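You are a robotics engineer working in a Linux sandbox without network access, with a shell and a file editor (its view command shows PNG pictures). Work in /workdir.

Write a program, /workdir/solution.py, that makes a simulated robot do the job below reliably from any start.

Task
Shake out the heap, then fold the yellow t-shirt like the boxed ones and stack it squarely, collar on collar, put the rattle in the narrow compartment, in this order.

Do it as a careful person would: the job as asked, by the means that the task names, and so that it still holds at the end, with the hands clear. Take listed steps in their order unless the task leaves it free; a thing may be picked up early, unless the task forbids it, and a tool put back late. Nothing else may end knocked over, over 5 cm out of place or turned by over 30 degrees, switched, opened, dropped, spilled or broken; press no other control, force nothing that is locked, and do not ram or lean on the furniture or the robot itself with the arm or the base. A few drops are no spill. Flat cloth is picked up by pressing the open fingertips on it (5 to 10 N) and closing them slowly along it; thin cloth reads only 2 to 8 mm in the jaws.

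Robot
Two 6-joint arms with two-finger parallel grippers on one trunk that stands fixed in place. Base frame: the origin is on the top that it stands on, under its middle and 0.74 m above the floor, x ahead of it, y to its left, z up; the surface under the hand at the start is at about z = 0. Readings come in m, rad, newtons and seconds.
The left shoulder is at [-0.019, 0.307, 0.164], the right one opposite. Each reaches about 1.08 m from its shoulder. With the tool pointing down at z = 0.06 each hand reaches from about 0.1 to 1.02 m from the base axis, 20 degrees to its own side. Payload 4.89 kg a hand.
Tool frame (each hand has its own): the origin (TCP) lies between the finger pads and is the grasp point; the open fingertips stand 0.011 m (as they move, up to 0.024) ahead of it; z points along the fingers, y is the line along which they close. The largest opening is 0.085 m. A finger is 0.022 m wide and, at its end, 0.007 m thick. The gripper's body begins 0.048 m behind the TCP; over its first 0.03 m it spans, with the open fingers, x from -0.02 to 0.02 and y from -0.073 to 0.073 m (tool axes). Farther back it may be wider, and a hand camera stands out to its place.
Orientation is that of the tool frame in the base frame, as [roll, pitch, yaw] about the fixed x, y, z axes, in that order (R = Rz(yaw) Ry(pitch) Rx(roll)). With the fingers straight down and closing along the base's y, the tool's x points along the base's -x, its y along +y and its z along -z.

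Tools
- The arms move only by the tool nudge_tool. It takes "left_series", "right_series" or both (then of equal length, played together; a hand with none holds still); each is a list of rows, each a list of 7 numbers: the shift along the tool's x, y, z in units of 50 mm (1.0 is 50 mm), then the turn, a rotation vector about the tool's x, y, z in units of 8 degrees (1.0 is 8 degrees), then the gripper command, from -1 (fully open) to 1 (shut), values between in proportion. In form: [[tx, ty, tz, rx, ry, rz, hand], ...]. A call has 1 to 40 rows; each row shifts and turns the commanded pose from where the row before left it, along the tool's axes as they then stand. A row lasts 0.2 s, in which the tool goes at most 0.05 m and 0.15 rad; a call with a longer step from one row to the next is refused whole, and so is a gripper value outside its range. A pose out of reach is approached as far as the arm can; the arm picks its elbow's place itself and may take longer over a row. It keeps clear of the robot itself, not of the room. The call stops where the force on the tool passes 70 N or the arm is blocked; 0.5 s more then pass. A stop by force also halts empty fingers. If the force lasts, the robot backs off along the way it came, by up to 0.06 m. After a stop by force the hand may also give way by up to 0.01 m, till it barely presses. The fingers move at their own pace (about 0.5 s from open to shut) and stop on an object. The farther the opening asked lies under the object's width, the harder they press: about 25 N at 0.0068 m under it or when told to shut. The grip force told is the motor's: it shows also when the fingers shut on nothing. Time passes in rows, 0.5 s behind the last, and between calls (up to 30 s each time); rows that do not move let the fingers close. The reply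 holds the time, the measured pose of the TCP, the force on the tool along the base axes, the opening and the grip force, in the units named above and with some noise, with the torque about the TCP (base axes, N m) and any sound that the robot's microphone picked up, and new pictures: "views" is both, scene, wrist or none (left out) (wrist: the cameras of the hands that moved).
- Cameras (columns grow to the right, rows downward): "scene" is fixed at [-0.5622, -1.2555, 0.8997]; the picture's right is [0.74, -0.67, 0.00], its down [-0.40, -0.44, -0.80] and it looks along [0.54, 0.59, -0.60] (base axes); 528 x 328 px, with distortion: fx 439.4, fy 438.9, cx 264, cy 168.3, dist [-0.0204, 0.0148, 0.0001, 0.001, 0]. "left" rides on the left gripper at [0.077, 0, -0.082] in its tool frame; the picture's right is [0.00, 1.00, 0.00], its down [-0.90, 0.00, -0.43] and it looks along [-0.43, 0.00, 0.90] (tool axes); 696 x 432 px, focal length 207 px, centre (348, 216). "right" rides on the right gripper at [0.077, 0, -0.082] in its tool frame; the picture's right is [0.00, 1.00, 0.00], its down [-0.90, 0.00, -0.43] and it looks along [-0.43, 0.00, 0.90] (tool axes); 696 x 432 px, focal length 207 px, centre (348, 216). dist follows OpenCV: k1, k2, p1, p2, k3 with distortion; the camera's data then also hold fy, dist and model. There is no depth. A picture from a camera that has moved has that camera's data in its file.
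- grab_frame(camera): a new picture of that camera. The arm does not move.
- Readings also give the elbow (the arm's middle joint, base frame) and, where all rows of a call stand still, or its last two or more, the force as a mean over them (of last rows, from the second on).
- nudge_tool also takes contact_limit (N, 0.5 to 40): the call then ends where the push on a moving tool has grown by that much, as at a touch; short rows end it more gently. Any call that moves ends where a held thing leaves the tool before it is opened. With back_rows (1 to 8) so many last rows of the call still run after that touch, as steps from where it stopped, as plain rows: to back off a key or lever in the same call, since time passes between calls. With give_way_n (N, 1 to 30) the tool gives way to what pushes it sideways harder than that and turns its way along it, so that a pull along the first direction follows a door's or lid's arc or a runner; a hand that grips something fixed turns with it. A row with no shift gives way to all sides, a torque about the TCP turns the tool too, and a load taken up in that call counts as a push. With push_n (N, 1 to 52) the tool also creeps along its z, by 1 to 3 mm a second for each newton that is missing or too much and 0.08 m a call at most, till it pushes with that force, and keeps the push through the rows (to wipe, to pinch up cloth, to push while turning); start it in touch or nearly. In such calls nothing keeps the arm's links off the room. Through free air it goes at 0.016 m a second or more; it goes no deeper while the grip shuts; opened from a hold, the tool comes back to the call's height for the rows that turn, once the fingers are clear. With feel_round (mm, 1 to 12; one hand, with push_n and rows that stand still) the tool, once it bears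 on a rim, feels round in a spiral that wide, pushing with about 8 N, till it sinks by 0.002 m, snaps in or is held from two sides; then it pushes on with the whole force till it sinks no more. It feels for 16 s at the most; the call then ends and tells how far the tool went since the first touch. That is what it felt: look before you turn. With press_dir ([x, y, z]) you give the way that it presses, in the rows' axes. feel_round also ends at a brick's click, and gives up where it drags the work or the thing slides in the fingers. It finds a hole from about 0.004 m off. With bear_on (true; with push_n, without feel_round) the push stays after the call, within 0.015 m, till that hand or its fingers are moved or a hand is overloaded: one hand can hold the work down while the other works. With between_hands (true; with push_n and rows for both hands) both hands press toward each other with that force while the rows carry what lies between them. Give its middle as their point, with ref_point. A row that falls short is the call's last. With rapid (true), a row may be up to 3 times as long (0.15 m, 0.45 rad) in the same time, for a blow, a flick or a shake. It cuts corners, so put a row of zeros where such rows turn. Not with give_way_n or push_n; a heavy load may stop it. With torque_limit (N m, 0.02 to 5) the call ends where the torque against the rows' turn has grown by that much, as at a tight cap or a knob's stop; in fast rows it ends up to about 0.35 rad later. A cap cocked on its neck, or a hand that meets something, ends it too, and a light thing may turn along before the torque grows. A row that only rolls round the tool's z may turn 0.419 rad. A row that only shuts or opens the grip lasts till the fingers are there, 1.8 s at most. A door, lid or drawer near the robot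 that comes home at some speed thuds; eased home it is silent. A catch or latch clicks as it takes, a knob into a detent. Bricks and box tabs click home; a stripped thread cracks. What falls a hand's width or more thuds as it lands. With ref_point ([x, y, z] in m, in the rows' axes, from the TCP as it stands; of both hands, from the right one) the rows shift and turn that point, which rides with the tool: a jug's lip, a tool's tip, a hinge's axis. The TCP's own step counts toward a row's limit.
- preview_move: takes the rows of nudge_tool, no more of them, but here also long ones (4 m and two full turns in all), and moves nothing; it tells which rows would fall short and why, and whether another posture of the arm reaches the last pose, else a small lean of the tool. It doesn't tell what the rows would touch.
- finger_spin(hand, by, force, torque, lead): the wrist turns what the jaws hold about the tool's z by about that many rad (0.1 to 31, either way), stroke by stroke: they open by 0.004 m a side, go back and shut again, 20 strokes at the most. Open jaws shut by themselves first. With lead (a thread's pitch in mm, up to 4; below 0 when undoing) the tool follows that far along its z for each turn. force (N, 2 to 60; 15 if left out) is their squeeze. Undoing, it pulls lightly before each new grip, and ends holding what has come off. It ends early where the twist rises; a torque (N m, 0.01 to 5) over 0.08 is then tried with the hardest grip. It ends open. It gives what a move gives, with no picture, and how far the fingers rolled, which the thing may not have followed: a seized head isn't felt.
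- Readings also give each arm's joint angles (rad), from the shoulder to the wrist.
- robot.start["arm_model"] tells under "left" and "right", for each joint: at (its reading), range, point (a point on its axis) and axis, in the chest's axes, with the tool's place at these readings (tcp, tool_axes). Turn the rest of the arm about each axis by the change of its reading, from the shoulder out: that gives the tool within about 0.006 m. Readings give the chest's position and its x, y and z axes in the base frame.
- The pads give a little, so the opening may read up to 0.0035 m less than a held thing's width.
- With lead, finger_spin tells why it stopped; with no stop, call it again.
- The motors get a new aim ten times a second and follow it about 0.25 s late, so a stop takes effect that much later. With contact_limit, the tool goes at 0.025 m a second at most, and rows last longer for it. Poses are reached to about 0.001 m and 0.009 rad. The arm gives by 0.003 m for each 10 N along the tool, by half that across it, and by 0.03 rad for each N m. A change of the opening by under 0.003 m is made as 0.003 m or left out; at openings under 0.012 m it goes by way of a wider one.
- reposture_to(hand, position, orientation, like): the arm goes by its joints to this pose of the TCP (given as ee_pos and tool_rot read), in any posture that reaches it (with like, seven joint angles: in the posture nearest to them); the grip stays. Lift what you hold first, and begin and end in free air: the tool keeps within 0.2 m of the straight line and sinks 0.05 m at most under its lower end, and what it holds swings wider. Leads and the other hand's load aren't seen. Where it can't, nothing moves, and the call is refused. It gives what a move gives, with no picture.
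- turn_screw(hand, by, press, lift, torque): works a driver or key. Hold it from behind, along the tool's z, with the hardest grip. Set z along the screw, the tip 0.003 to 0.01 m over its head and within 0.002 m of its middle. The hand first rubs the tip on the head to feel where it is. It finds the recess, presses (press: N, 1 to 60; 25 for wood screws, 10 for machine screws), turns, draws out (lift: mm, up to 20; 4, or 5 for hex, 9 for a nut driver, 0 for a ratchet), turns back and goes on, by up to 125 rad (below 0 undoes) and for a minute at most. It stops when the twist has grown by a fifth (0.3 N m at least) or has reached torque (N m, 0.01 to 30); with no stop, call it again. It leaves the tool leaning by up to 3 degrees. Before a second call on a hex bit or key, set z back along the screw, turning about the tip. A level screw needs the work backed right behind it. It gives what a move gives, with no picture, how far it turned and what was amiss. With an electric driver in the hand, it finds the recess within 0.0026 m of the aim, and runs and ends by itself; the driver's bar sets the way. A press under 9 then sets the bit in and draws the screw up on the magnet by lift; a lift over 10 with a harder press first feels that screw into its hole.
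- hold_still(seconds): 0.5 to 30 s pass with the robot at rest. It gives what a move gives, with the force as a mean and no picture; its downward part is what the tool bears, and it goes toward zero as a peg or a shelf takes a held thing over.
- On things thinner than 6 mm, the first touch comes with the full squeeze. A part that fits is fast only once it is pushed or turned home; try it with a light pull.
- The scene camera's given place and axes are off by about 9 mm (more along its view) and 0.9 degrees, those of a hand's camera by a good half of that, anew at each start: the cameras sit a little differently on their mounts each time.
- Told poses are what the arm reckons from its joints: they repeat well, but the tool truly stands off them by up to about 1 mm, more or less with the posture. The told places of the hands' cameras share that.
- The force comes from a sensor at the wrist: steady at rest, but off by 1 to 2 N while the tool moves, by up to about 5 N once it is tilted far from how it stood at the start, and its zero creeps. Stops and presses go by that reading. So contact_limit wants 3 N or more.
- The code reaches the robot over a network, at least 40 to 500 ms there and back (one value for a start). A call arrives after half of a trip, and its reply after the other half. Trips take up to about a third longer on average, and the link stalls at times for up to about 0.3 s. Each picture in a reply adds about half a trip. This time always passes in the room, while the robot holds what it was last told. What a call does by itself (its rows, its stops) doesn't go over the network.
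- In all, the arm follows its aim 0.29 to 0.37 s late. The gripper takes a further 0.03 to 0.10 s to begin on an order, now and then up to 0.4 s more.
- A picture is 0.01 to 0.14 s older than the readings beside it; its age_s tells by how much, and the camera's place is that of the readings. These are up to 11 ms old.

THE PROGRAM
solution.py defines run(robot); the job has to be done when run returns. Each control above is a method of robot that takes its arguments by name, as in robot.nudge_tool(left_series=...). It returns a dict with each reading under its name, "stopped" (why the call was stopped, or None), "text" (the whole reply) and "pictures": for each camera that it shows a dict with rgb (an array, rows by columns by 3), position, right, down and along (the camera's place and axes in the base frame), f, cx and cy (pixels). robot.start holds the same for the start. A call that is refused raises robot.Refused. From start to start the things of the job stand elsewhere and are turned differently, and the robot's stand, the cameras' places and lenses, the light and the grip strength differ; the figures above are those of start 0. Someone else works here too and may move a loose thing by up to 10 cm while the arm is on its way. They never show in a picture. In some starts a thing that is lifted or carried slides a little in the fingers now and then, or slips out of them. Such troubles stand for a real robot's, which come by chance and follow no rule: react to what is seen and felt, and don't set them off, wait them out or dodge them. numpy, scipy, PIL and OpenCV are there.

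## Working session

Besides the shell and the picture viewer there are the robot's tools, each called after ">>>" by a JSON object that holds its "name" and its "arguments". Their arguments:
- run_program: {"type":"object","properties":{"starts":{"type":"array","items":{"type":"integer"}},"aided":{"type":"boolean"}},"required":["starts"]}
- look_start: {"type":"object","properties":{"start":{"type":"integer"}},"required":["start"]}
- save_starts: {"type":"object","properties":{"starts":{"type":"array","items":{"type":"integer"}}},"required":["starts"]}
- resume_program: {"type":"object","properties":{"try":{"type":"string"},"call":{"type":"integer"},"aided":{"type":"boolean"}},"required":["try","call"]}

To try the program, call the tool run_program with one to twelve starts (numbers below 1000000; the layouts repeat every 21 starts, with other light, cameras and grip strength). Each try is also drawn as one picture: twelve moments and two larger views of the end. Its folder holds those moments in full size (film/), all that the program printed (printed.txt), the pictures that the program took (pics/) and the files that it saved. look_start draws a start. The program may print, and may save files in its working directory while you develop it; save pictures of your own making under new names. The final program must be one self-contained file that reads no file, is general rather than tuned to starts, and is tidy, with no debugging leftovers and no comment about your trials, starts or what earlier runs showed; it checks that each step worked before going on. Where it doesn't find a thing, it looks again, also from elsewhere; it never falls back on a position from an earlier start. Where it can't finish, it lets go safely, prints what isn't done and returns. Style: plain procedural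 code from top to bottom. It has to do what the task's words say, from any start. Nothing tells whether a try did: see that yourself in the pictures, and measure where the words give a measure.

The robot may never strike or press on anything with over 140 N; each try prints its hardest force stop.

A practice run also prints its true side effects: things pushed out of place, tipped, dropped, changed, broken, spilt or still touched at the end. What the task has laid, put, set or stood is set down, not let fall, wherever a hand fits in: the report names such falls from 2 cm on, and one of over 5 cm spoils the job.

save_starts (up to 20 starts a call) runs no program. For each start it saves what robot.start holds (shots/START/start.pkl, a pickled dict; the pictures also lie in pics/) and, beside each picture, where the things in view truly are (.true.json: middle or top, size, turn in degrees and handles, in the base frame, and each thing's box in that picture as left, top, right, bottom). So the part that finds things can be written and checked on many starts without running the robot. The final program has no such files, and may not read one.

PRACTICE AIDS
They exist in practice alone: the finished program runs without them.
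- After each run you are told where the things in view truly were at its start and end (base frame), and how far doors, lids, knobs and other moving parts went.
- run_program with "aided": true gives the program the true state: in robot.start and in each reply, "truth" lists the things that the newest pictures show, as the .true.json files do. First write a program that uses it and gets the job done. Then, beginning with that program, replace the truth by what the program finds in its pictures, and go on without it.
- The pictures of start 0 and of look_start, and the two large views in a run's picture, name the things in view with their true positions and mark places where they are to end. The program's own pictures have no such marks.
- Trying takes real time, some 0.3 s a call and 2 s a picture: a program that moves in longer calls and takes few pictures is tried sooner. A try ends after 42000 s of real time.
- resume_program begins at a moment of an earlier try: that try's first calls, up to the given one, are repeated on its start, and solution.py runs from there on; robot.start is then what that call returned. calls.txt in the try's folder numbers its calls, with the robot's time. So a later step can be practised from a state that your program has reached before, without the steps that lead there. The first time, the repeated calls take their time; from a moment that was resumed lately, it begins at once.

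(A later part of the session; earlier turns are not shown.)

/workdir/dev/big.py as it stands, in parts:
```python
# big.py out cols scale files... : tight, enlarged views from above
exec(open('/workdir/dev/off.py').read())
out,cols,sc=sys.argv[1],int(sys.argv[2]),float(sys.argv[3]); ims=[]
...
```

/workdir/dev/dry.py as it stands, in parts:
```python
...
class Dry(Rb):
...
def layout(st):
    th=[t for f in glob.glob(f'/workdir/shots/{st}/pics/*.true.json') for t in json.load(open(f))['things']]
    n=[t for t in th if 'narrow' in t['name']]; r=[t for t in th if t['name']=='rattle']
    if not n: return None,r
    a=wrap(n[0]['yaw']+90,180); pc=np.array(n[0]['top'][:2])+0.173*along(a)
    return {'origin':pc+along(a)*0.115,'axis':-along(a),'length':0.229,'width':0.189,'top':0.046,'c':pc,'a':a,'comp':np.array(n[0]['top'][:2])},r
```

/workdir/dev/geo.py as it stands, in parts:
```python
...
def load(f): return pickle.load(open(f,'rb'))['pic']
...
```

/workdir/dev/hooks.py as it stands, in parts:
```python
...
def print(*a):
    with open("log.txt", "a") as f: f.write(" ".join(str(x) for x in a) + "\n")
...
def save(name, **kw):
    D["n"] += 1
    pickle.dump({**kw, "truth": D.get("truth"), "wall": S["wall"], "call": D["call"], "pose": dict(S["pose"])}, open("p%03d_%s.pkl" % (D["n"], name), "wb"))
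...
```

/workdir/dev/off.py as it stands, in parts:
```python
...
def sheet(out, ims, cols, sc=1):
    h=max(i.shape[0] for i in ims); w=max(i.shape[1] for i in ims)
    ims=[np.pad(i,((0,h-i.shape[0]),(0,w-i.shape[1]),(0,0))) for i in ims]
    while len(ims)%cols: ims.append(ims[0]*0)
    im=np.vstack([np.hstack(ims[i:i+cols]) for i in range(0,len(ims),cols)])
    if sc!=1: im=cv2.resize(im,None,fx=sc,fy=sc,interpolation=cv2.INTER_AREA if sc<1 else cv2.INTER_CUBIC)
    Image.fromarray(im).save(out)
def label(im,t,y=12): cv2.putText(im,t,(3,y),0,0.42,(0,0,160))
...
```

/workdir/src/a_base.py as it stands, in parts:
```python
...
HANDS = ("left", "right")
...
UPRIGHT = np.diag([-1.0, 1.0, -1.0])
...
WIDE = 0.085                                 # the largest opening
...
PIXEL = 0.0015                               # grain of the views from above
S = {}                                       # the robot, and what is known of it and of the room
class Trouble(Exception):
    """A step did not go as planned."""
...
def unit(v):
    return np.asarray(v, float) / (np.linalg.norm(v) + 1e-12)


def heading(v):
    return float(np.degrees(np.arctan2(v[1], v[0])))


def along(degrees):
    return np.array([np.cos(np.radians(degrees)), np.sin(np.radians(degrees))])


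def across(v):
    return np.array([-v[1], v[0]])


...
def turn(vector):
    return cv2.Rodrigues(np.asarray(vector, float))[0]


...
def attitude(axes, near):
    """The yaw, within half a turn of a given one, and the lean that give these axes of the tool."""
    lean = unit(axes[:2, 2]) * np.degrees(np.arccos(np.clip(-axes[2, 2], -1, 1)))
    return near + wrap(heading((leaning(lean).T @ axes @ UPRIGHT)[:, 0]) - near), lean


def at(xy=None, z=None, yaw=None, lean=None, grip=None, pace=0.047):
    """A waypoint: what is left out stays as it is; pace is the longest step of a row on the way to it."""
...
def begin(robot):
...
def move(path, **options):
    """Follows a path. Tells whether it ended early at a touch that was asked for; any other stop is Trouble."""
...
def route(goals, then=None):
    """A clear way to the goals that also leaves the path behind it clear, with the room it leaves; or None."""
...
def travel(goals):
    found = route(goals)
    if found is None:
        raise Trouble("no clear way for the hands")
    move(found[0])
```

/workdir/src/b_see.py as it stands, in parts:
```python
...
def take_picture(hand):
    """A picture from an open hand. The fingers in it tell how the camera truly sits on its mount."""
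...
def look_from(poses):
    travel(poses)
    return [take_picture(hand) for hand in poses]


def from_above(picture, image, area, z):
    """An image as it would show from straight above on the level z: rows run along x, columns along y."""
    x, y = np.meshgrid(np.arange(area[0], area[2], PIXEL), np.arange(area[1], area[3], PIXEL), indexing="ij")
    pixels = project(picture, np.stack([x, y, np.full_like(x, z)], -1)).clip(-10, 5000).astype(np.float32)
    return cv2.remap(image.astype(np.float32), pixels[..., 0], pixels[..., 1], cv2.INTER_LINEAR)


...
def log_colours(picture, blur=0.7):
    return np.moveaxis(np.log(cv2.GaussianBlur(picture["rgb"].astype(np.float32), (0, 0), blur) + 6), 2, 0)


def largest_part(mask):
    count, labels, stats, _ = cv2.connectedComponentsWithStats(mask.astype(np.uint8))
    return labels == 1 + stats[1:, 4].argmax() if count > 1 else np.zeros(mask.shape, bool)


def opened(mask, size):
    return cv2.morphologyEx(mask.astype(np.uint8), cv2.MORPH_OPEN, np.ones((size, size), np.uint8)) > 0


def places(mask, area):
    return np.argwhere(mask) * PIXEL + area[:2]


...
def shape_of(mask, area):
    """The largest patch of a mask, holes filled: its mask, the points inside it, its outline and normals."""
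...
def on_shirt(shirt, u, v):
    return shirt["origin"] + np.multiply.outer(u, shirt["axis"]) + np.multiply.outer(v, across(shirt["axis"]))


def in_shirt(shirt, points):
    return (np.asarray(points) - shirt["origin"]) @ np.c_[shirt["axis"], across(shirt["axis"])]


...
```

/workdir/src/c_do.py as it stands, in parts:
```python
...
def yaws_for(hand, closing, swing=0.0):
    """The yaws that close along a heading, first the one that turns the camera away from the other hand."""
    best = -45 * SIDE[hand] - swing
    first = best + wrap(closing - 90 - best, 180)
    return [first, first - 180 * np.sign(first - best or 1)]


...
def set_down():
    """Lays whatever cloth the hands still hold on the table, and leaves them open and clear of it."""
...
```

View /workdir/v/a.png

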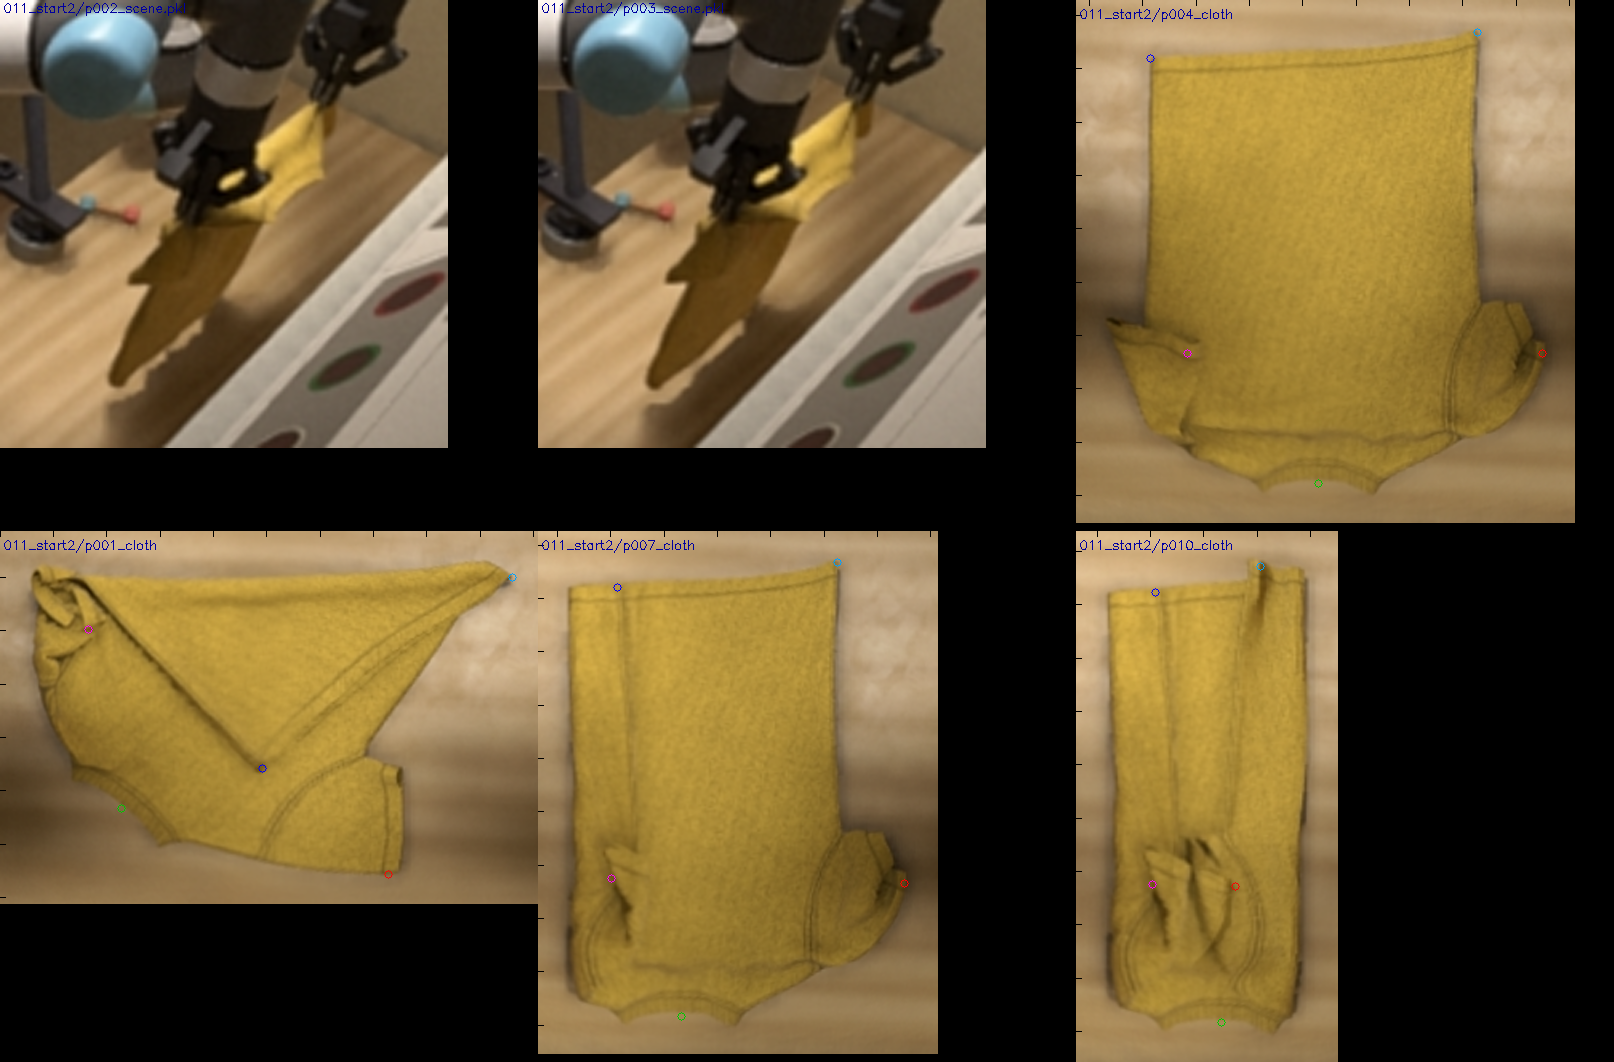

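```bash
cd /workdir; python - <<'EOF'
exec(open('/workdir/dev/dry.py').read())
for st in range(20):
    p,r=layout(st)
    print(st, None if p is None else (p['comp'], round(p['a'])), [ {k:v for k,v in x.items() if k not in('name','box')} for x in r[:1]])
d=pickle.load(open(glob.glob('runs/003_start0/p006*')[0],'rb')); print(d.keys())
Image.fromarray(d['pic']['rgb']).resize((1392,864),Image.BICUBIC).save('v/a.png')
EOF
grep -h -o "rattle[^;]*" runs/006_*/printed.txt | head
```

```text
0 (array([ 0.045, -0.776]), 0) [{'centre': [0.109, -0.004, 0.016], 'size': [0.102, 0.031, 0.031], 'yaw': -118.0, 'tilt': 0, 'foot_top_z': [0.0, 0.031]}]
1 (array([ 0.007, -0.677]), -10) [{'centre': [0.03, 0.112, 0.016], 'size': [0.102, 0.031, 0.031], 'yaw': -144.0, 'tilt': 0, 'foot_top_z': [0.0, 0.031]}]
2 (array([ 0.067, -0.681]), -1) [{'centre': [0.047, 0.137, 0.016], 'size': [0.102, 0.031, 0.031], 'yaw': -155.0, 'tilt': 0, 'foot_top_z': [0.0, 0.031]}]
3 (array([ 0.071, -0.673]), -19) [{'centre': [0.102, 0.063, 0.016], 'size': [0.102, 0.031, 0.031], 'yaw': -127.0, 'tilt': 0, 'foot_top_z': [0.0, 0.031]}]
4 (array([ 0.046, -0.728]), -11) [{'centre': [0.108, -0.035, 0.016], 'size': [0.102, 0.031, 0.031], 'yaw': -104.0, 'tilt': 0, 'foot_top_z': [0.0, 0.031]}]
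5 (array([ 0.077, -0.684]), 4) [{'centre': [0.059, 0.137, 0.016], 'size': [0.102, 0.031, 0.031], 'yaw': -73.0, 'tilt': 0, 'foot_top_z': [0.0, 0.031]}]
6 (array([ 0.037, -0.811]), 7) [{'centre': [0.006, -0.093, 0.016], 'size': [0.102, 0.031, 0.031], 'yaw': 16.0, 'tilt': 0, 'foot_top_z': [0.0, 0.031]}]
7 (array([-0.011, -0.714]), 13) []
8 (array([ 0.03 , -0.685]), -1) [{'centre': [0.073, 0.144, 0.016], 'size': [0.102, 0.031, 0.031], 'yaw': -3.0, 'tilt': 0, 'foot_top_z': [0.0, 0.031]}]
9 (array([ 0.028, -0.685]), -1) [{'centre': [0.065, 0.129, 0.016], 'size': [0.102, 0.031, 0.031], 'yaw': -1.0, 'tilt': 0, 'foot_top_z': [0.0, 0.031]}]
10 (array([ 0.078, -0.667]), 0) []
11 (array([ 0.049, -0.659]), 2) [{'centre': [0.045, 0.112, 0.016], 'size': [0.102, 0.031, 0.031], 'yaw': 24.0, 'tilt': 0, 'foot_top_z': [0.0, 0.031]}]
12 (array([ 0.03 , -0.743]), -8) [{'centre': [0.083, -0.029, 0.016], 'size': [0.102, 0.031, 0.031], 'yaw': -88.0, 'tilt': 0, 'foot_top_z': [0.0, 0.031]}]
13 (array([ 0.056, -0.766]), 10) [{'centre': [0.107, 0.057, 0.016], 'size': [0.102, 0.031, 0.031], 'yaw': -63.0, 'tilt': 0, 'foot_top_z': [0.0, 0.031]}]
14 (array([ 0.057, -0.673]), -10) [{'centre': [0.105, 0.062, 0.016], 'size': [0.102, 0.031, 0.031], 'yaw': -84.0, 'tilt': 0, 'foot_top_z': [0.0, 0.031]}]
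15 (array([ 0.099, -0.651]), -5) [{'centre': [0.05, 0.136, 0.016], 'size': [0.102, 0.031, 0.031], 'yaw': -124.0, 'tilt': 0, 'foot_top_z': [0.0, 0.031]}]
16 (array([ 0.097, -0.65 ]), -9) [{'centre': [0.105, -0.037, 0.016], 'size': [0.102, 0.031, 0.031], 'yaw': 77.0, 'tilt': 0, 'foot_top_z': [0.0, 0.031]}]
17 (array([ 0.035, -0.664]), 3) [{'centre': [0.096, 0.118, 0.016], 'size': [0.102, 0.031, 0.031], 'yaw': 56.0, 'tilt': 0, 'foot_top_z': [0.0, 0.031]}]
18 (array([ 0.103, -0.742]), -7) [{'centre': [0.103, 0.037, 0.016], 'size': [0.102, 0.031, 0.031], 'yaw': -86.0, 'tilt': 0, 'foot_top_z': [0.0, 0.031]}]
19 (array([ 0.014, -0.669]), 3) [{'centre': [0.104, 0.077, 0.016], 'size': [0.102, 0.031, 0.031], 'yaw': 118.0, 'tilt': 0, 'foot_top_z': [0.0, 0.031]}]
dict_keys(['pic', 'truth', 'state'])
```

View /workdir/v/a.png

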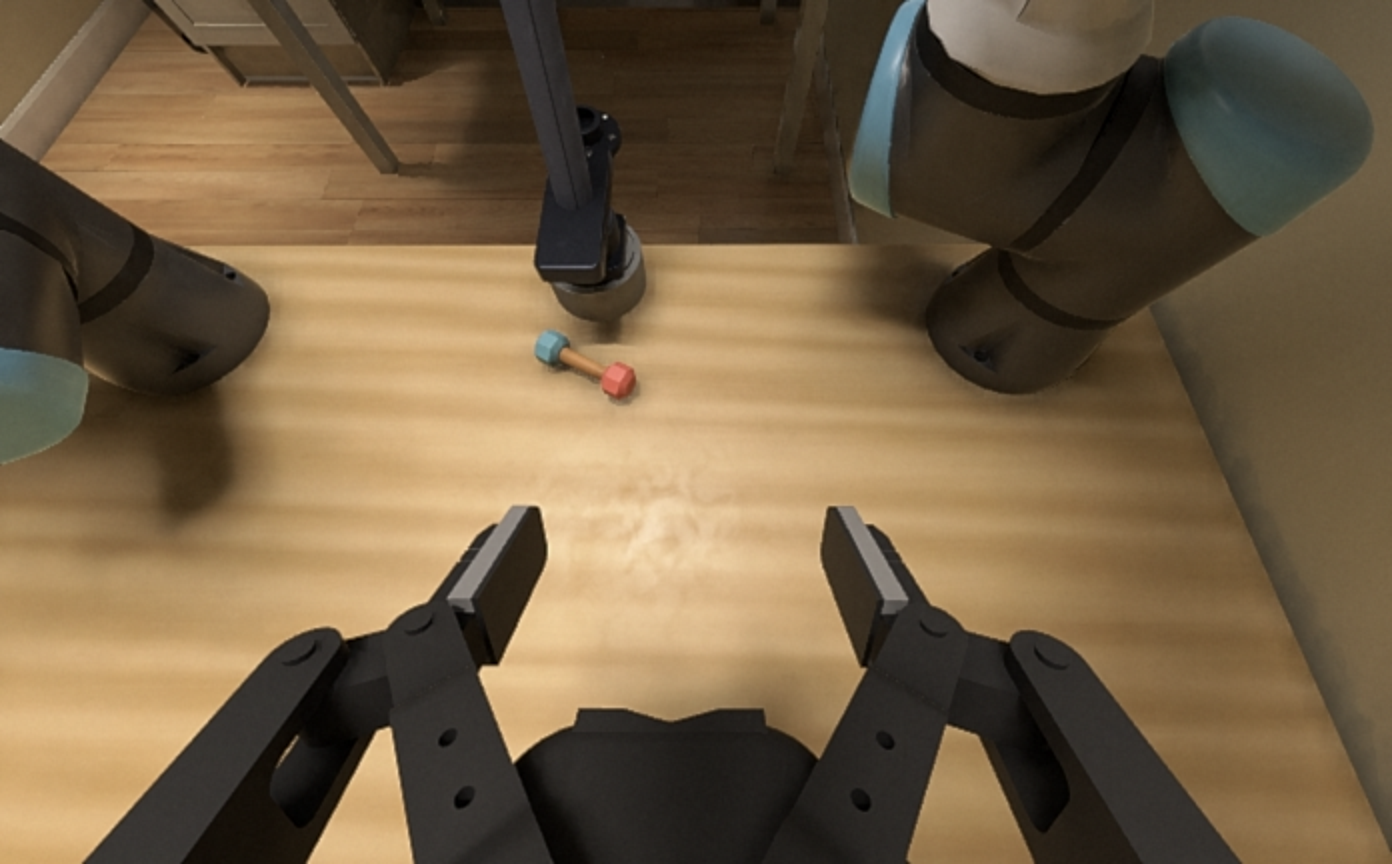

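```bash
cd /workdir; python - <<'EOF'
exec(open('/workdir/dev/off.py').read())
ims=[]
for st in range(20):
    for f in sorted(glob.glob(f'shots/{st}/pics/*.true.json')):
        for t in json.load(open(f))['things']:
            if t['name']=='rattle':
                im=np.array(Image.open(f.replace('.true.json','.png')).convert('RGB')); b=t['box']; c=[(b[0]+b[2])//2+60,(b[1]+b[3])//2+60]
                im=np.pad(im,((60,60),(60,60),(0,0)))[int(c[1])-35:int(c[1])+35,int(c[0])-35:int(c[0])+35]
                im=cv2.resize(im,None,fx=2.5,fy=2.5,interpolation=cv2.INTER_CUBIC); label(im,'%d %s'%(st,f.split('_')[-1][:5])); ims.append(im)
sheet('v/a.png',ims,9)
ims=[]
for st in (0,1,3,5):
    d=pickle.load(open(f'runs/008_start{st}/p001_pile.pkl','rb')); ims.append(d['pictures'][0]['rgb'])
sheet('v/b.png',ims,2)
EOF
```

```text
Traceback (most recent call last):
  File "<stdin>", line 7, in <module>
KeyError: 'box'
```

View /workdir/v/a.png

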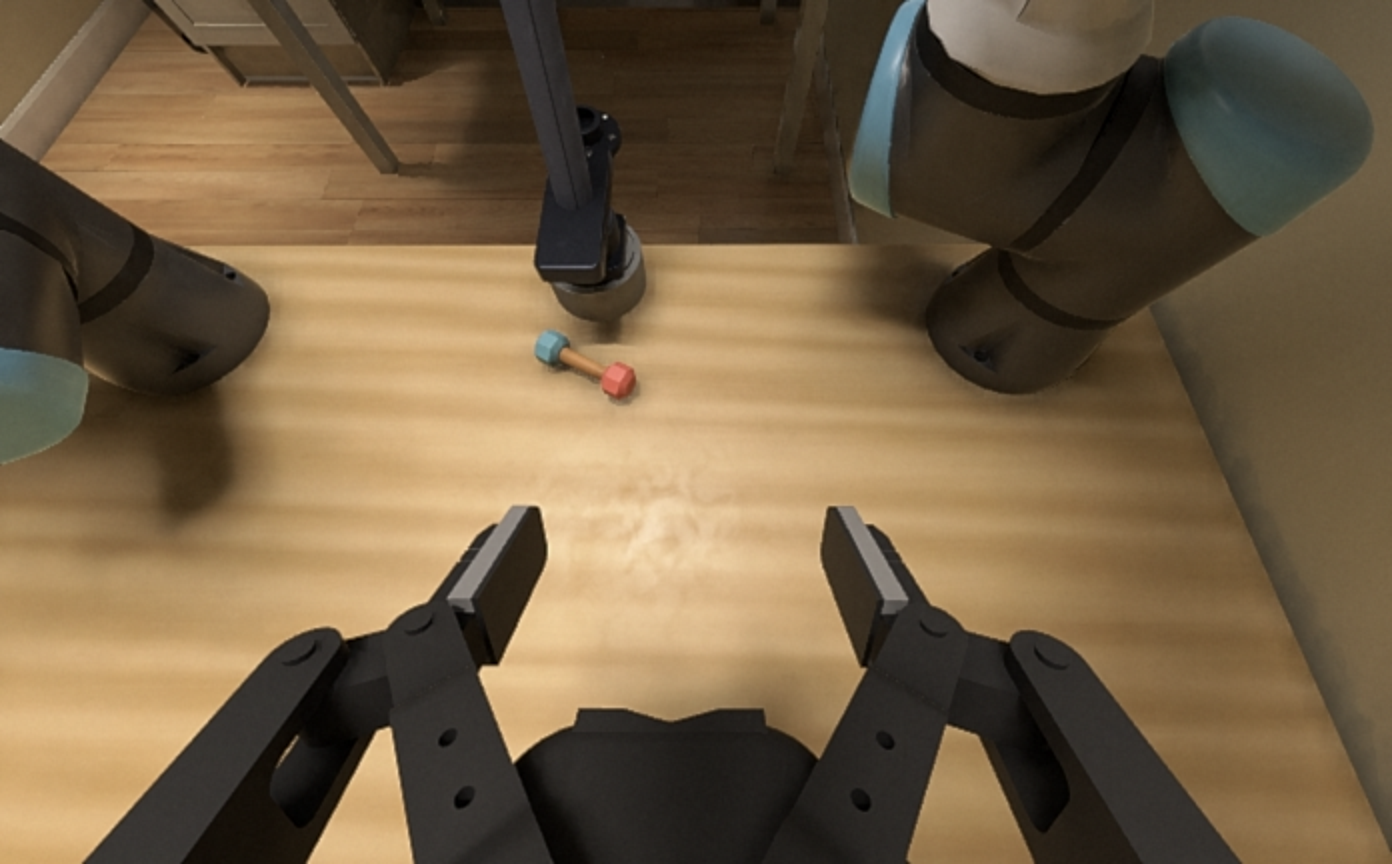

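View /workdir/v/b.png

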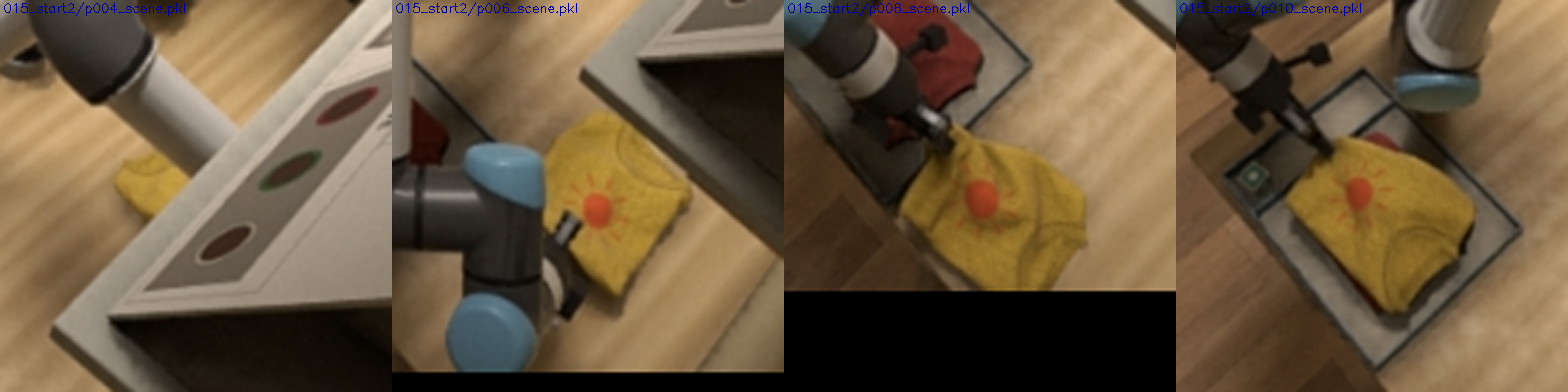

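```bash
cd /workdir; head -c 900 shots/0/pics/*scene.true.json; python - <<'EOF'
exec(open('/workdir/dev/off.py').read())
ims=[]
for st in range(20):
    for f in sorted(glob.glob(f'shots/{st}/pics/*.true.json')):
        for t in json.load(open(f))['things']:
            if t['name']=='rattle':
                k=[k for k in t if 'box' in k]
                if not k: continue
                im=np.array(Image.open(f.replace('.true.json','.png')).convert('RGB')); b=t[k[0]]; c=[(b[0]+b[2])//2+60,(b[1]+b[3])//2+60]
                im=np.pad(im,((60,60),(60,60),(0,0)))[int(c[1])-35:int(c[1])+35,int(c[0])-35:int(c[0])+35]
                im=cv2.resize(im,None,fx=2.5,fy=2.5,interpolation=cv2.INTER_CUBIC); label(im,'%d %s'%(st,f.split('_')[-1][:5])); ims.append(im)
print(len(ims))
if ims: sheet('v/a.png',ims,9)
ims=[]
for st in (0,1,3,5):
    d=pickle.load(open(f'runs/008_start{st}/p001_pile.pkl','rb')); ims.append(d['pictures'][0]['rgb'])
sheet('v/b.png',ims,2)
EOF
```

```text
{"time_s": 0.0, "things": [{"name": "yellow t-shirt", "centre": [0.573, -0.659, 0.028], "corners": [[0.473, -0.593, 0.013], [0.571, -0.771, 0.011], [0.695, -0.693, 0.007], [0.565, -0.56, 0.038]], "top_z": 0.073, "own_corners": [[0.508, -0.649, 0.002], [0.547, -0.732, 0.002], [0.581, -0.755, 0.001], [0.519, -0.583, 0.001]], "lies_open": 0.2, "neck": [0.674, -0.667, 0.002], "box": [358, 145, 425, 185]}, {"name": "rattle", "centre": [0.109, -0.004, 0.016], "size": [0.102, 0.031, 0.031], "yaw": -118.0, "tilt": 0, "foot_top_z": [0.0, 0.031], "box": [168, 128, 179, 148]}, {"name": "narrow compartment", "top": [0.045, -0.776, 0.004], "size": [0.26, 0.076], "yaw": -90.0}]}18
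```

View /workdir/v/a.png

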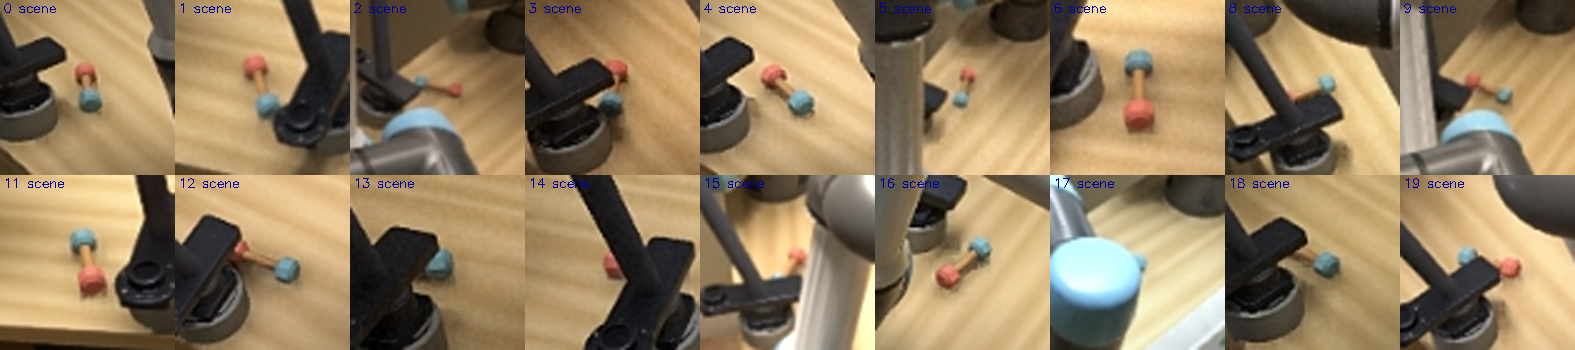

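View /workdir/v/b.png

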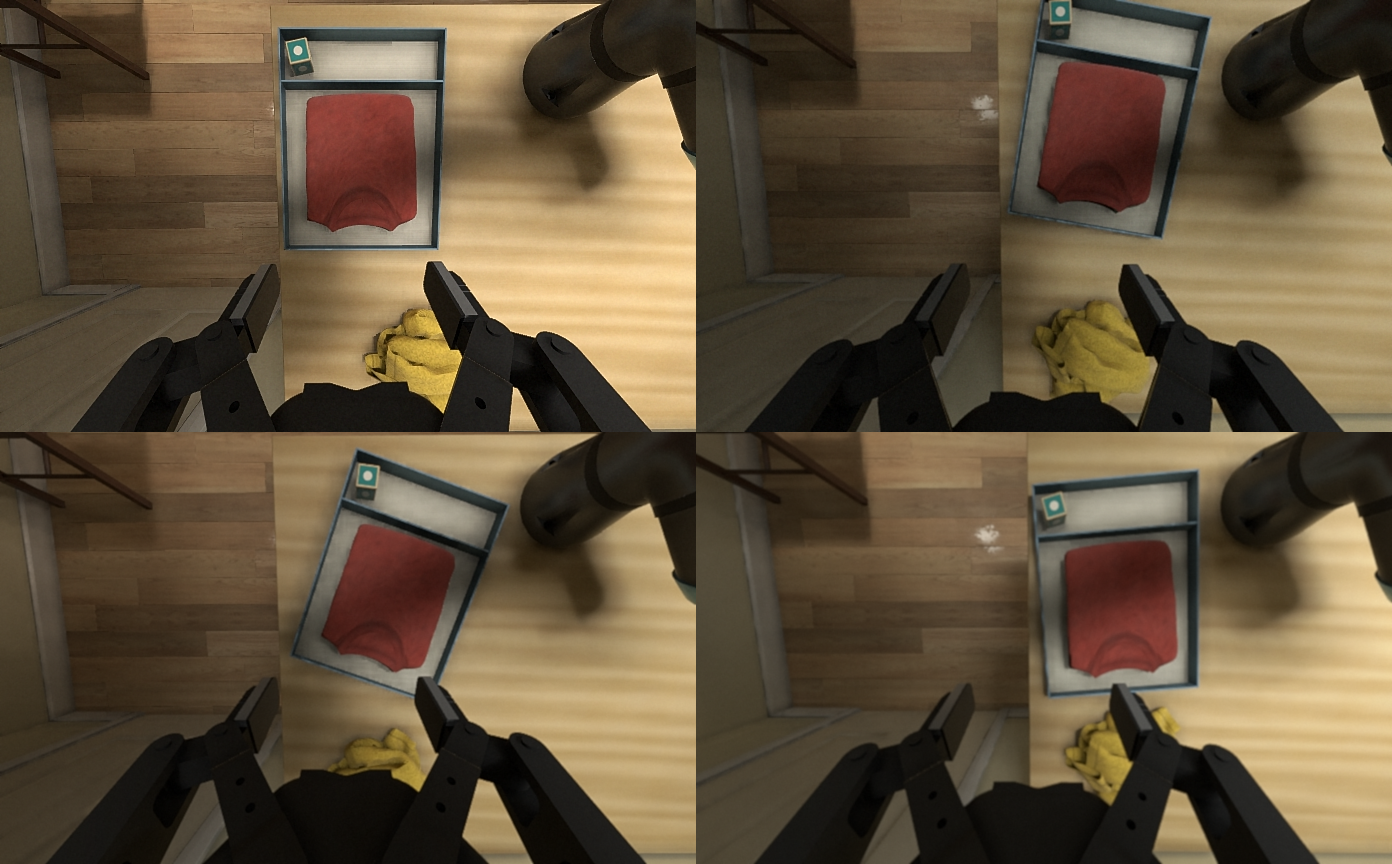

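```bash
cd /workdir; cat >> src/b_see.py <<'EOF'


# ---------------------------------------------------------------- the rattle and its compartment

BALL, BALLS_APART = 0.031, 0.072


def find_compartment(picture, pile):
    """The free floor of the narrow compartment behind the pile: its middle, long axis and length; or None."""
    seed = on_shirt(pile, pile["length"] + 0.068, 0.0)
    area = (*(seed - 0.2), *(seed + 0.2))
    red, green, blue = [from_above(picture, colour, area, 0.004) for colour in log_colours(picture)]
    near = np.abs(in_shirt({**pile, "origin": seed}, places(np.ones(red.shape, bool), area))).reshape(*red.shape, 2)
    sample = (near[..., 0] < 0.012) & (near[..., 1] < 0.07)
    off = [colour - np.median(colour[sample]) for colour in (red - blue, red - green, green)]
    floor = (np.abs(off[0]) < 0.16) & (np.abs(off[1]) < 0.1) & (off[2] > -0.7) & (near[..., 0] < 0.05)
    shape = shape_of(opened(floor & (from_above(picture, picture["free"], area, 0.004) > 0.2), 5), area)
    if shape is None:
        return None
    corners = cv2.boxPoints(cv2.minAreaRect(shape["outline"].astype(np.float32)))
    axis = unit(max(corners[1] - corners[0], corners[2] - corners[1], key=np.linalg.norm))
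    u, v = (places(shape["mask"], area) @ np.c_[axis, across(axis)]).T
    counts, edges = np.histogram(u, np.arange(u.min(), u.max() + 0.006, 0.006))
    free = edges[np.flatnonzero(largest_part(counts[None] > 0.75 * np.percentile(counts, 75)))] + 0.003
    middle = free.mean() * axis + v[(u > free[0]) & (u < free[-1])].mean() * across(axis)
    fits = 0.13 < np.ptp(free) < 0.3 and 0.04 < counts.max() * PIXEL ** 2 / 0.006 < 0.1
    return {"middle": middle, "axis": axis, "length": np.ptp(free)} if fits else None


def ball_rays(picture, mask):
    """The direction to each round patch of a mask, and how far a ball that looks so large would be."""
    _, _, stats, centres = cv2.connectedComponentsWithStats(opened(mask & (picture["free"] > 0), 3).astype(np.uint8))
    rays = []
    for (_, _, width, height, size), (column, row) in zip(stats[1:], centres[1:]):
        ray = picture["along"] + ((column - picture["cx"]) * np.array(picture["right"])
                                  + (row - picture["cy"]) * np.array(picture["down"])) / picture["f"]
        if size > 30 and size > 0.5 * width * height and ray[2] < -0.2:
            rays.append((unit(ray), picture["f"] * BALL * np.linalg.norm(ray) ** 1.5 / np.sqrt(size * 4 / np.pi)))
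    return rays


def find_rattle(picture):
    """The rattle's middle (x, y, z) and long axis, from its red and its blue ball; or None."""
    red, green, blue = log_colours(picture)
    warm = np.median((red - green)[picture["free"] > 0]).clip(0.1, 0.3)
    best = (0.6, None)
    for red_ray, red_range in ball_rays(picture, (red - green > warm + 0.36) & (green - blue < 0.4) & (red > np.log(45))):
        for blue_ray, blue_range in ball_rays(picture, (red - green < warm - 0.3) & (green > np.log(35))):
            camera = np.array(picture["position"])
            drop = BALLS_APART / (np.linalg.norm(red_ray / red_ray[2] - blue_ray / blue_ray[2]) + 1e-6)
            z = camera[2] - drop
            if not -0.02 < z < 0.13:
                continue
            ends = [camera + ray * ((z if z > 0.045 else BALL / 2) - camera[2]) / ray[2] for ray in (red_ray, blue_ray)]
            misfit = sum(abs(np.log(np.linalg.norm(end - camera) / far)) for end, far in zip(ends, (red_range, blue_range)))
            if misfit < best[0]:
                best = (misfit, {"middle": (ends[0] + ends[1]) / 2, "axis": unit((ends[1] - ends[0])[:2])})
    return best[1]
EOF
cat > src/d_rattle.py <<'EOF'


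# ---------------------------------------------------------------- putting the rattle away

OPEN_TABLE = np.array([0.33, -0.10])
RATTLE_VIEWS = [("right", (0.24, -0.06), 0.22, 0, (-20, 0)), ("left", (0.22, 0.12), 0.22, 0, (-20, 0)),
                ("right", (0.14, -0.13), 0.20, 30, (-15, 0)), ("right", (0.42, -0.30), 0.29, 0, (0, 0)),
                ("right", (0.40, -0.65), 0.29, 0, (-10, 0)), ("right", (0.16, -0.74), 0.25, 0, (-15, 0)),
                ("left", (0.45, 0.22), 0.29, 0, (0, 0))]


def see_rattle():
    for hand, *view in RATTLE_VIEWS:
        if route({hand: at(*view, WIDE)}):
            rattle = find_rattle(*look_from({hand: at(*view, WIDE)}))
            if rattle:
                return rattle
    raise Trouble("the rattle is not in sight")


def over_compartment(pile):
    """Pictures of the narrow compartment, from one place after another."""
    place = on_shirt(pile, pile["length"] + 0.06, 0.0)
    for shift, lean in (((0.09, -0.03), (-15, 0)), ((0.08, -0.09), (-15, 10)), ((0.14, -0.03), (-20, 0))):
        view = {"right": at(place + shift, 0.22, 0, lean, WIDE)}
        if route(view):
            yield look_from(view)[0]


def see_compartment(pile):
    for picture in over_compartment(pile):
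        compartment = find_compartment(picture, pile)
        if compartment:
            return compartment
    raise Trouble("the narrow compartment is not in sight")


def beside_rattle(point, yaw, pitch, roll, back=0.0, **rest):
    """The waypoint with the fingers round a point of the rattle, or that far back from it; the rattle lies along yaw."""
    axes = turn([0, 0, np.radians(yaw)]) @ turn([np.radians(roll), 0, 0]) @ turn([0, np.radians(pitch), 0]) @ UPRIGHT
    tips = point + (0.009 - back) * axes[:, 2]
    return at(tips[:2], tips[2], *attitude(axes, yaw), **rest)


def rattle_plans(rattle, compartment, pile):
    """Ways to carry the rattle: straight to the compartment or, where that can't be done, out onto the open table."""
    def plan(hand, shift, yaw, pitch, roll, goal, goal_yaw, goal_roll, via):
        point = rattle["middle"] + np.r_[shift * rattle["axis"], 0]
        out = point + np.r_[0.05 * unit(point[:2]) * (np.linalg.norm(point[:2]) < 0.16), 0.03]
        clear = np.r_[point[:2] + unit(point[:2]) * max(0, 0.2 - np.linalg.norm(point[:2])), max(point[2] + 0.05, 0.1)]
        opening = 0.06 if shift else 0.04
        return {"hand": hand, "stays": hand == "right" and len(via) > 0, "width": BALL if shift else 0.012,
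                "hover": beside_rattle(point, yaw, pitch, roll, 0.075, grip=WIDE),
                "reach": [beside_rattle(point, yaw, pitch, roll, 0.045, grip=opening), beside_rattle(point, yaw, pitch, roll, pace=0.02)],
                "carry": [beside_rattle(out, yaw, pitch, roll, pace=0.025), beside_rattle(clear, yaw, pitch, roll)]
                + [beside_rattle(place, yaw + (goal_yaw - yaw) * part, pitch, 0) for place, part in via]
                + [beside_rattle(goal, goal_yaw, pitch, goal_roll, back) for back in (0.14 if via else 0.06, 0.012)],
                "lower": [beside_rattle(goal, goal_yaw, pitch, goal_roll, -0.012, pace=0.003)],
                "leave": [at(grip=opening - 0.01), beside_rattle(goal, goal_yaw, pitch, goal_roll, 0.14, pace=0.03)]}

    facing = heading(rattle["axis"])
    toward_pile = -pile["axis"]
    via = [(np.r_[0.37, -0.28, 0.16], 0.4), (np.r_[0.31, -0.64, 0.17], 0.8)]
    for pitch in (0, 15, -15, 28, -28):
        for yaw in yaws_for("right", facing + 90):
            for goal_yaw in yaws_for("right", heading(compartment["axis"]) + 90):
                goal = np.r_[compartment["middle"], 0.004 + BALL / 2]
                roll = 12 * np.sign(across(along(goal_yaw)) @ toward_pile)
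                yield plan("right", 0.0, yaw, pitch, 0, goal, goal_yaw, roll, via)
    if np.linalg.norm(rattle["middle"][:2] - OPEN_TABLE) > 0.05:
        ball = BALLS_APART / 2 * np.sign(rattle["axis"] @ rattle["middle"][:2])
        for shift, pitch, roll in sorted(((s, p, r) for s in (0.0, ball) for p in (0, 15, -15, 28, -28) for r in (0, 14, -14)),
                                         key=lambda way: abs(way[1]) + 2 * abs(way[2]) + 30 * (way[0] != 0)):
            for hand in HANDS if rattle["middle"][1] > 0 else HANDS[::-1]:
                for yaw in yaws_for(hand, facing + 90):
                    yield plan(hand, shift, yaw, pitch, roll, np.r_[OPEN_TABLE, BALL / 2], np.clip(yaw, -60, 60), 0, [])


def carry_rattle(rattle, compartment, pile):
    """Takes the rattle one stage on, unless it turns out to lie elsewhere. Tells where it is seen then, if it is."""
    best = None
    for plan in rattle_plans(rattle, compartment, pile):
        hand = plan["hand"]
        found = route({hand: plan["hover"]}, {hand: plan["reach"] + plan["carry"] + plan["lower"] + plan["leave"]})
        if found and (best is None or found[1] > best[1] + 0.002):
            best = (*found, plan)
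        if best and best[1] > 0.01:
            break
    if best is None:
        raise Trouble("no clear way to the rattle")
    way, _, plan = best
    hand = plan["hand"]
    move(way)
    seen = find_rattle(take_picture(hand))
    if seen is None or np.linalg.norm(seen["middle"] - rattle["middle"]) > 0.004 or abs(seen["axis"] @ rattle["axis"]) < 0.99:
        return seen
    move({hand: plan["reach"] + [at(grip=plan["width"] - 0.01)]})
    if abs(S["width"][hand] - plan["width"]) > 0.007:
        raise Trouble("the fingers missed the rattle")
    move({hand: plan["carry"]})
    if S["width"][hand] < plan["width"] - 0.007:
        raise Trouble("the rattle slipped from the fingers")
    move({hand: plan["lower"]}, contact_limit=4.0)
    move({hand: plan["leave"]})
    return None


def rattle_is_in(compartment, pile):
    for picture in over_compartment(pile):
        rattle = find_rattle(picture)
        if rattle:
            u, v = in_shirt({"origin": compartment["middle"], "axis": compartment["axis"]}, rattle["middle"][:2])
            return abs(u) < compartment["length"] / 2 and abs(v) < 0.03 and rattle["middle"][2] < 0.04
    return False


def put_rattle_away(pile):
    compartment, rattle = see_compartment(pile), None
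    for _ in range(12):
        try:
            rattle = carry_rattle(rattle or see_rattle(), compartment, pile)
        except Trouble as trouble:
            print("Trying again:", trouble)
            rattle = None
            set_down()
        if rattle is None and S["pose"]["right"][1] < -0.45 and rattle_is_in(compartment, pile):
            return
    raise Trouble("the rattle would not go into its compartment")
EOF
cat > /tmp/t1.py <<'EOF'
exec(open('/workdir/dev/dry.py').read())
for st in range(20):
    p,r=layout(st)
    if not r: continue
    begin(Dry(st)); S['wall']=0.74
    rattle={'middle':np.array(r[0]['centre']),'axis':along(r[0]['yaw'])}
    comp={'middle':p['comp']+0.02*across(along(p['a'])),'axis':across(along(p['a'])),'length':0.2}
    travel({'right':at(*RATTLE_VIEWS[0][1:],WIDE)})
    for stage in range(2):
        t0=time.time(); best=None;n=0
        for plan in rattle_plans(rattle,comp,p):
            hand=plan['hand'];n+=1
            found = route({hand: plan["hover"]}, {hand: plan["reach"] + plan["carry"] + plan["lower"] + plan["leave"]})
            if found and (best is None or found[1] > best[1] + 0.002): best = (*found, plan,n)
            if best and best[1] > 0.01: break
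        if best is None: print(st,stage,'NONE',time.time()-t0); break
        pl=best[2]; print(st,stage,rattle['middle'],pl['hand'],pl['stays'],pl['width'],'room %.3f n %d/%d cpu %.1f'%(best[1],best[3],n,time.time()-t0),pl['reach'][-1][:6],pl['lower'][0][:6])
        if pl['stays']: break
        rattle={'middle':np.r_[OPEN_TABLE,0.016],'axis':along(pl['lower'][0][3])}
EOF
python /tmp/t1.py
```

```text
0 0 [ 0.109 -0.004  0.016] right False 0.031 room 0.017 n 69/69 cpu 4.7 [  0.125   0.026   0.007  62.     -7.042 -13.244] [  0.327  -0.105  -0.005  60.     -7.5   -12.99 ]
0 1 [ 0.33  -0.1    0.016] right True 0.012 room 0.035 n 2/2 cpu 0.1 [ 0.33  -0.1    0.007 60.     0.     0.   ] [  0.049  -0.756  -0.001 -90.     12.      0.   ]
1 0 NONE 8.497871398925781
2 0 [0.047 0.137 0.016] left False 0.031 room 0.004 n 125/140 cpu 8.1 [  0.075   0.152   0.008  28.507 -31.048  -0.29 ] [  0.321  -0.104  -0.003  25.    -25.377 -11.833]
2 1 [ 0.33  -0.1    0.016] right True 0.012 room 0.035 n 6/6 cpu 0.5 [  0.328  -0.101   0.007  25.    -13.595  -6.339] [  0.072  -0.656  -0.    -89.414  11.985  14.901]
3 0 [0.102 0.063 0.016] right True 0.012 room 0.016 n 14/14 cpu 1.1 [  0.099   0.06    0.008  53.    -16.851 -22.362] [   0.084   -0.646    0.001 -105.998   19.602   23.067]
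4 0 [ 0.108 -0.035  0.016] right False 0.031 room 0.021 n 70/70 cpu 4.8 [   0.1     -0.068    0.007 -104.       3.629   14.554] [  0.327  -0.095  -0.005 -60.     -7.5    12.99 ]
4 1 [ 0.33  -0.1    0.016] right True 0.012 room 0.035 n 2/2 cpu 0.2 [  0.33   -0.1     0.007 120.      0.      0.   ] [   0.054   -0.709   -0.001 -101.      11.78    -2.29 ]
5 0 [0.059 0.137 0.016] left False 0.012 room 0.014 n 81/81 cpu 4.4 [  0.056   0.14    0.008 -76.507 -20.56   23.267] [  0.325  -0.091  -0.003 -60.    -14.     24.249]
5 1 [ 0.33  -0.1    0.016] right True 0.012 room 0.018 n 2/2 cpu 0.1 [  0.33   -0.1     0.007 120.      0.      0.   ] [  0.08   -0.664  -0.001 -86.     11.971   0.837]
6 0 [ 0.006 -0.093  0.016] right False 0.031 room 0.013 n 73/73 cpu 5.8 [-0.026 -0.102  0.007 16.    14.419  4.135] [ 0.335 -0.099 -0.005 16.    14.419  4.135]
6 1 [ 0.33  -0.1    0.016] right True 0.012 room 0.035 n 2/2 cpu 0.1 [ 0.33  -0.1    0.007 16.     0.     0.   ] [  0.039  -0.791  -0.001 -83.     11.911   1.462]
8 0 [0.073 0.144 0.016] left False 0.012 room 0.012 n 77/77 cpu 4.4 [  0.069   0.146   0.008   0.507 -27.55   14.32 ] [  0.32   -0.099  -0.003  -3.    -27.962   1.465]
8 1 [ 0.33  -0.1    0.016] right True 0.012 room 0.030 n 2/2 cpu 0.1 [ 0.33  -0.1    0.007 -3.     0.     0.   ] [  0.035  -0.665  -0.001 -91.     11.998  -0.209]
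9 0 [0.065 0.129 0.016] left False 0.012 room 0.011 n 77/77 cpu 4.7 [  0.061   0.131   0.008   2.507 -28.033  13.35 ] [  0.32   -0.1    -0.003  -1.    -27.996   0.489]
9 1 [ 0.33  -0.1    0.016] right True 0.012 room 0.031 n 2/2 cpu 0.1 [ 0.33  -0.1    0.007 -1.     0.     0.   ] [  0.033  -0.665  -0.001 -91.     11.998  -0.209]
11 0 [0.045 0.112 0.016] left False 0.031 room 0.018 n 125/125 cpu 7.3 [  0.073   0.127   0.008  27.507 -31.049   0.252] [  0.321  -0.104  -0.003  24.    -25.579 -11.389]
11 1 [ 0.33  -0.1    0.016] right True 0.012 room 0.035 n 6/6 cpu 0.6 [  0.328  -0.101   0.007  24.    -13.703  -6.101] [  0.052  -0.633  -0.    -86.414  11.189  15.508]
12 0 [ 0.083 -0.029  0.016] right False 0.012 room 0.016 n 45/45 cpu 3.1 [ 0.083 -0.025  0.008 92.    -0.977 27.983] [ 0.335 -0.091 -0.003 60.    14.    24.249]
12 1 [ 0.33  -0.1    0.016] right True 0.012 room 0.035 n 2/2 cpu 0.1 [ 0.33  -0.1    0.007 60.     0.     0.   ] [  0.037  -0.724  -0.001 -98.     11.883  -1.67 ]
13 0 [0.107 0.057 0.016] right False 0.031 room 0.010 n 51/51 cpu 3.1 [  0.091   0.089   0.007 117.      0.      0.   ] [ 0.33  -0.1   -0.005 60.     0.     0.   ]
13 1 [ 0.33  -0.1    0.016] right True 0.012 room 0.035 n 2/2 cpu 0.1 [ 0.33  -0.1    0.007 60.     0.     0.   ] [  0.057  -0.746  -0.001 -80.     11.818   2.084]
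14 0 [0.105 0.062 0.016] right True 0.012 room 0.018 n 6/6 cpu 0.6 [  0.105   0.06    0.007  96.      1.568 -14.918] [  0.066  -0.649  -0.    -98.414  14.168  12.843]
15 0 [0.05  0.136 0.016] left False 0.031 room 0.013 n 129/129 cpu 6.4 [   0.071    0.17     0.008 -127.507    5.143   30.621] [  0.325  -0.091  -0.003 -60.    -14.     24.249]
15 1 [ 0.33  -0.1    0.016] right True 0.012 room 0.035 n 14/14 cpu 1.7 [  0.332  -0.104   0.008 120.     14.    -24.249] [  0.105  -0.622   0.001 -91.998  13.439  27.124]
16 0 [ 0.105 -0.037  0.016] right False 0.031 room 0.024 n 70/70 cpu 4.9 [   0.097   -0.07     0.007 -103.       3.374   14.616] [  0.327  -0.095  -0.005 -60.     -7.5    12.99 ]
16 1 [ 0.33  -0.1    0.016] right True 0.012 room 0.031 n 14/14 cpu 1.7 [  0.332  -0.104   0.008 120.     14.    -24.249] [  0.105  -0.621   0.001 -95.998  15.298  26.12 ]
17 0 [0.096 0.118 0.016] left False 0.012 room 0.016 n 78/78 cpu 4.2 [  0.092   0.116   0.008  59.507 -26.464 -16.24 ] [  0.324  -0.108  -0.003  56.    -15.657 -23.213]
17 1 [ 0.33  -0.1    0.016] right True 0.012 room 0.020 n 2/2 cpu 0.1 [ 0.33  -0.1    0.007 56.     0.     0.   ] [  0.038  -0.644  -0.001 -87.     11.984   0.628]
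18 0 [0.103 0.037 0.016] right False 0.031 room 0.018 n 71/71 cpu 5.0 [  0.101   0.071   0.007  94.      1.046 -14.963] [  0.327  -0.105  -0.005  60.     -7.5   -12.99 ]
18 1 [ 0.33  -0.1    0.016] right True 0.012 room 0.035 n 2/2 cpu 0.1 [ 0.33  -0.1    0.007 60.     0.     0.   ] [  0.11   -0.723  -0.001 -97.     11.911  -1.462]
19 0 [0.104 0.077 0.016] right True 0.012 room 0.012 n 6/6 cpu 0.8 [  0.105   0.075   0.007 118.      7.042 -13.244] [  0.017  -0.643  -0.    -85.414  10.916  15.701]
```

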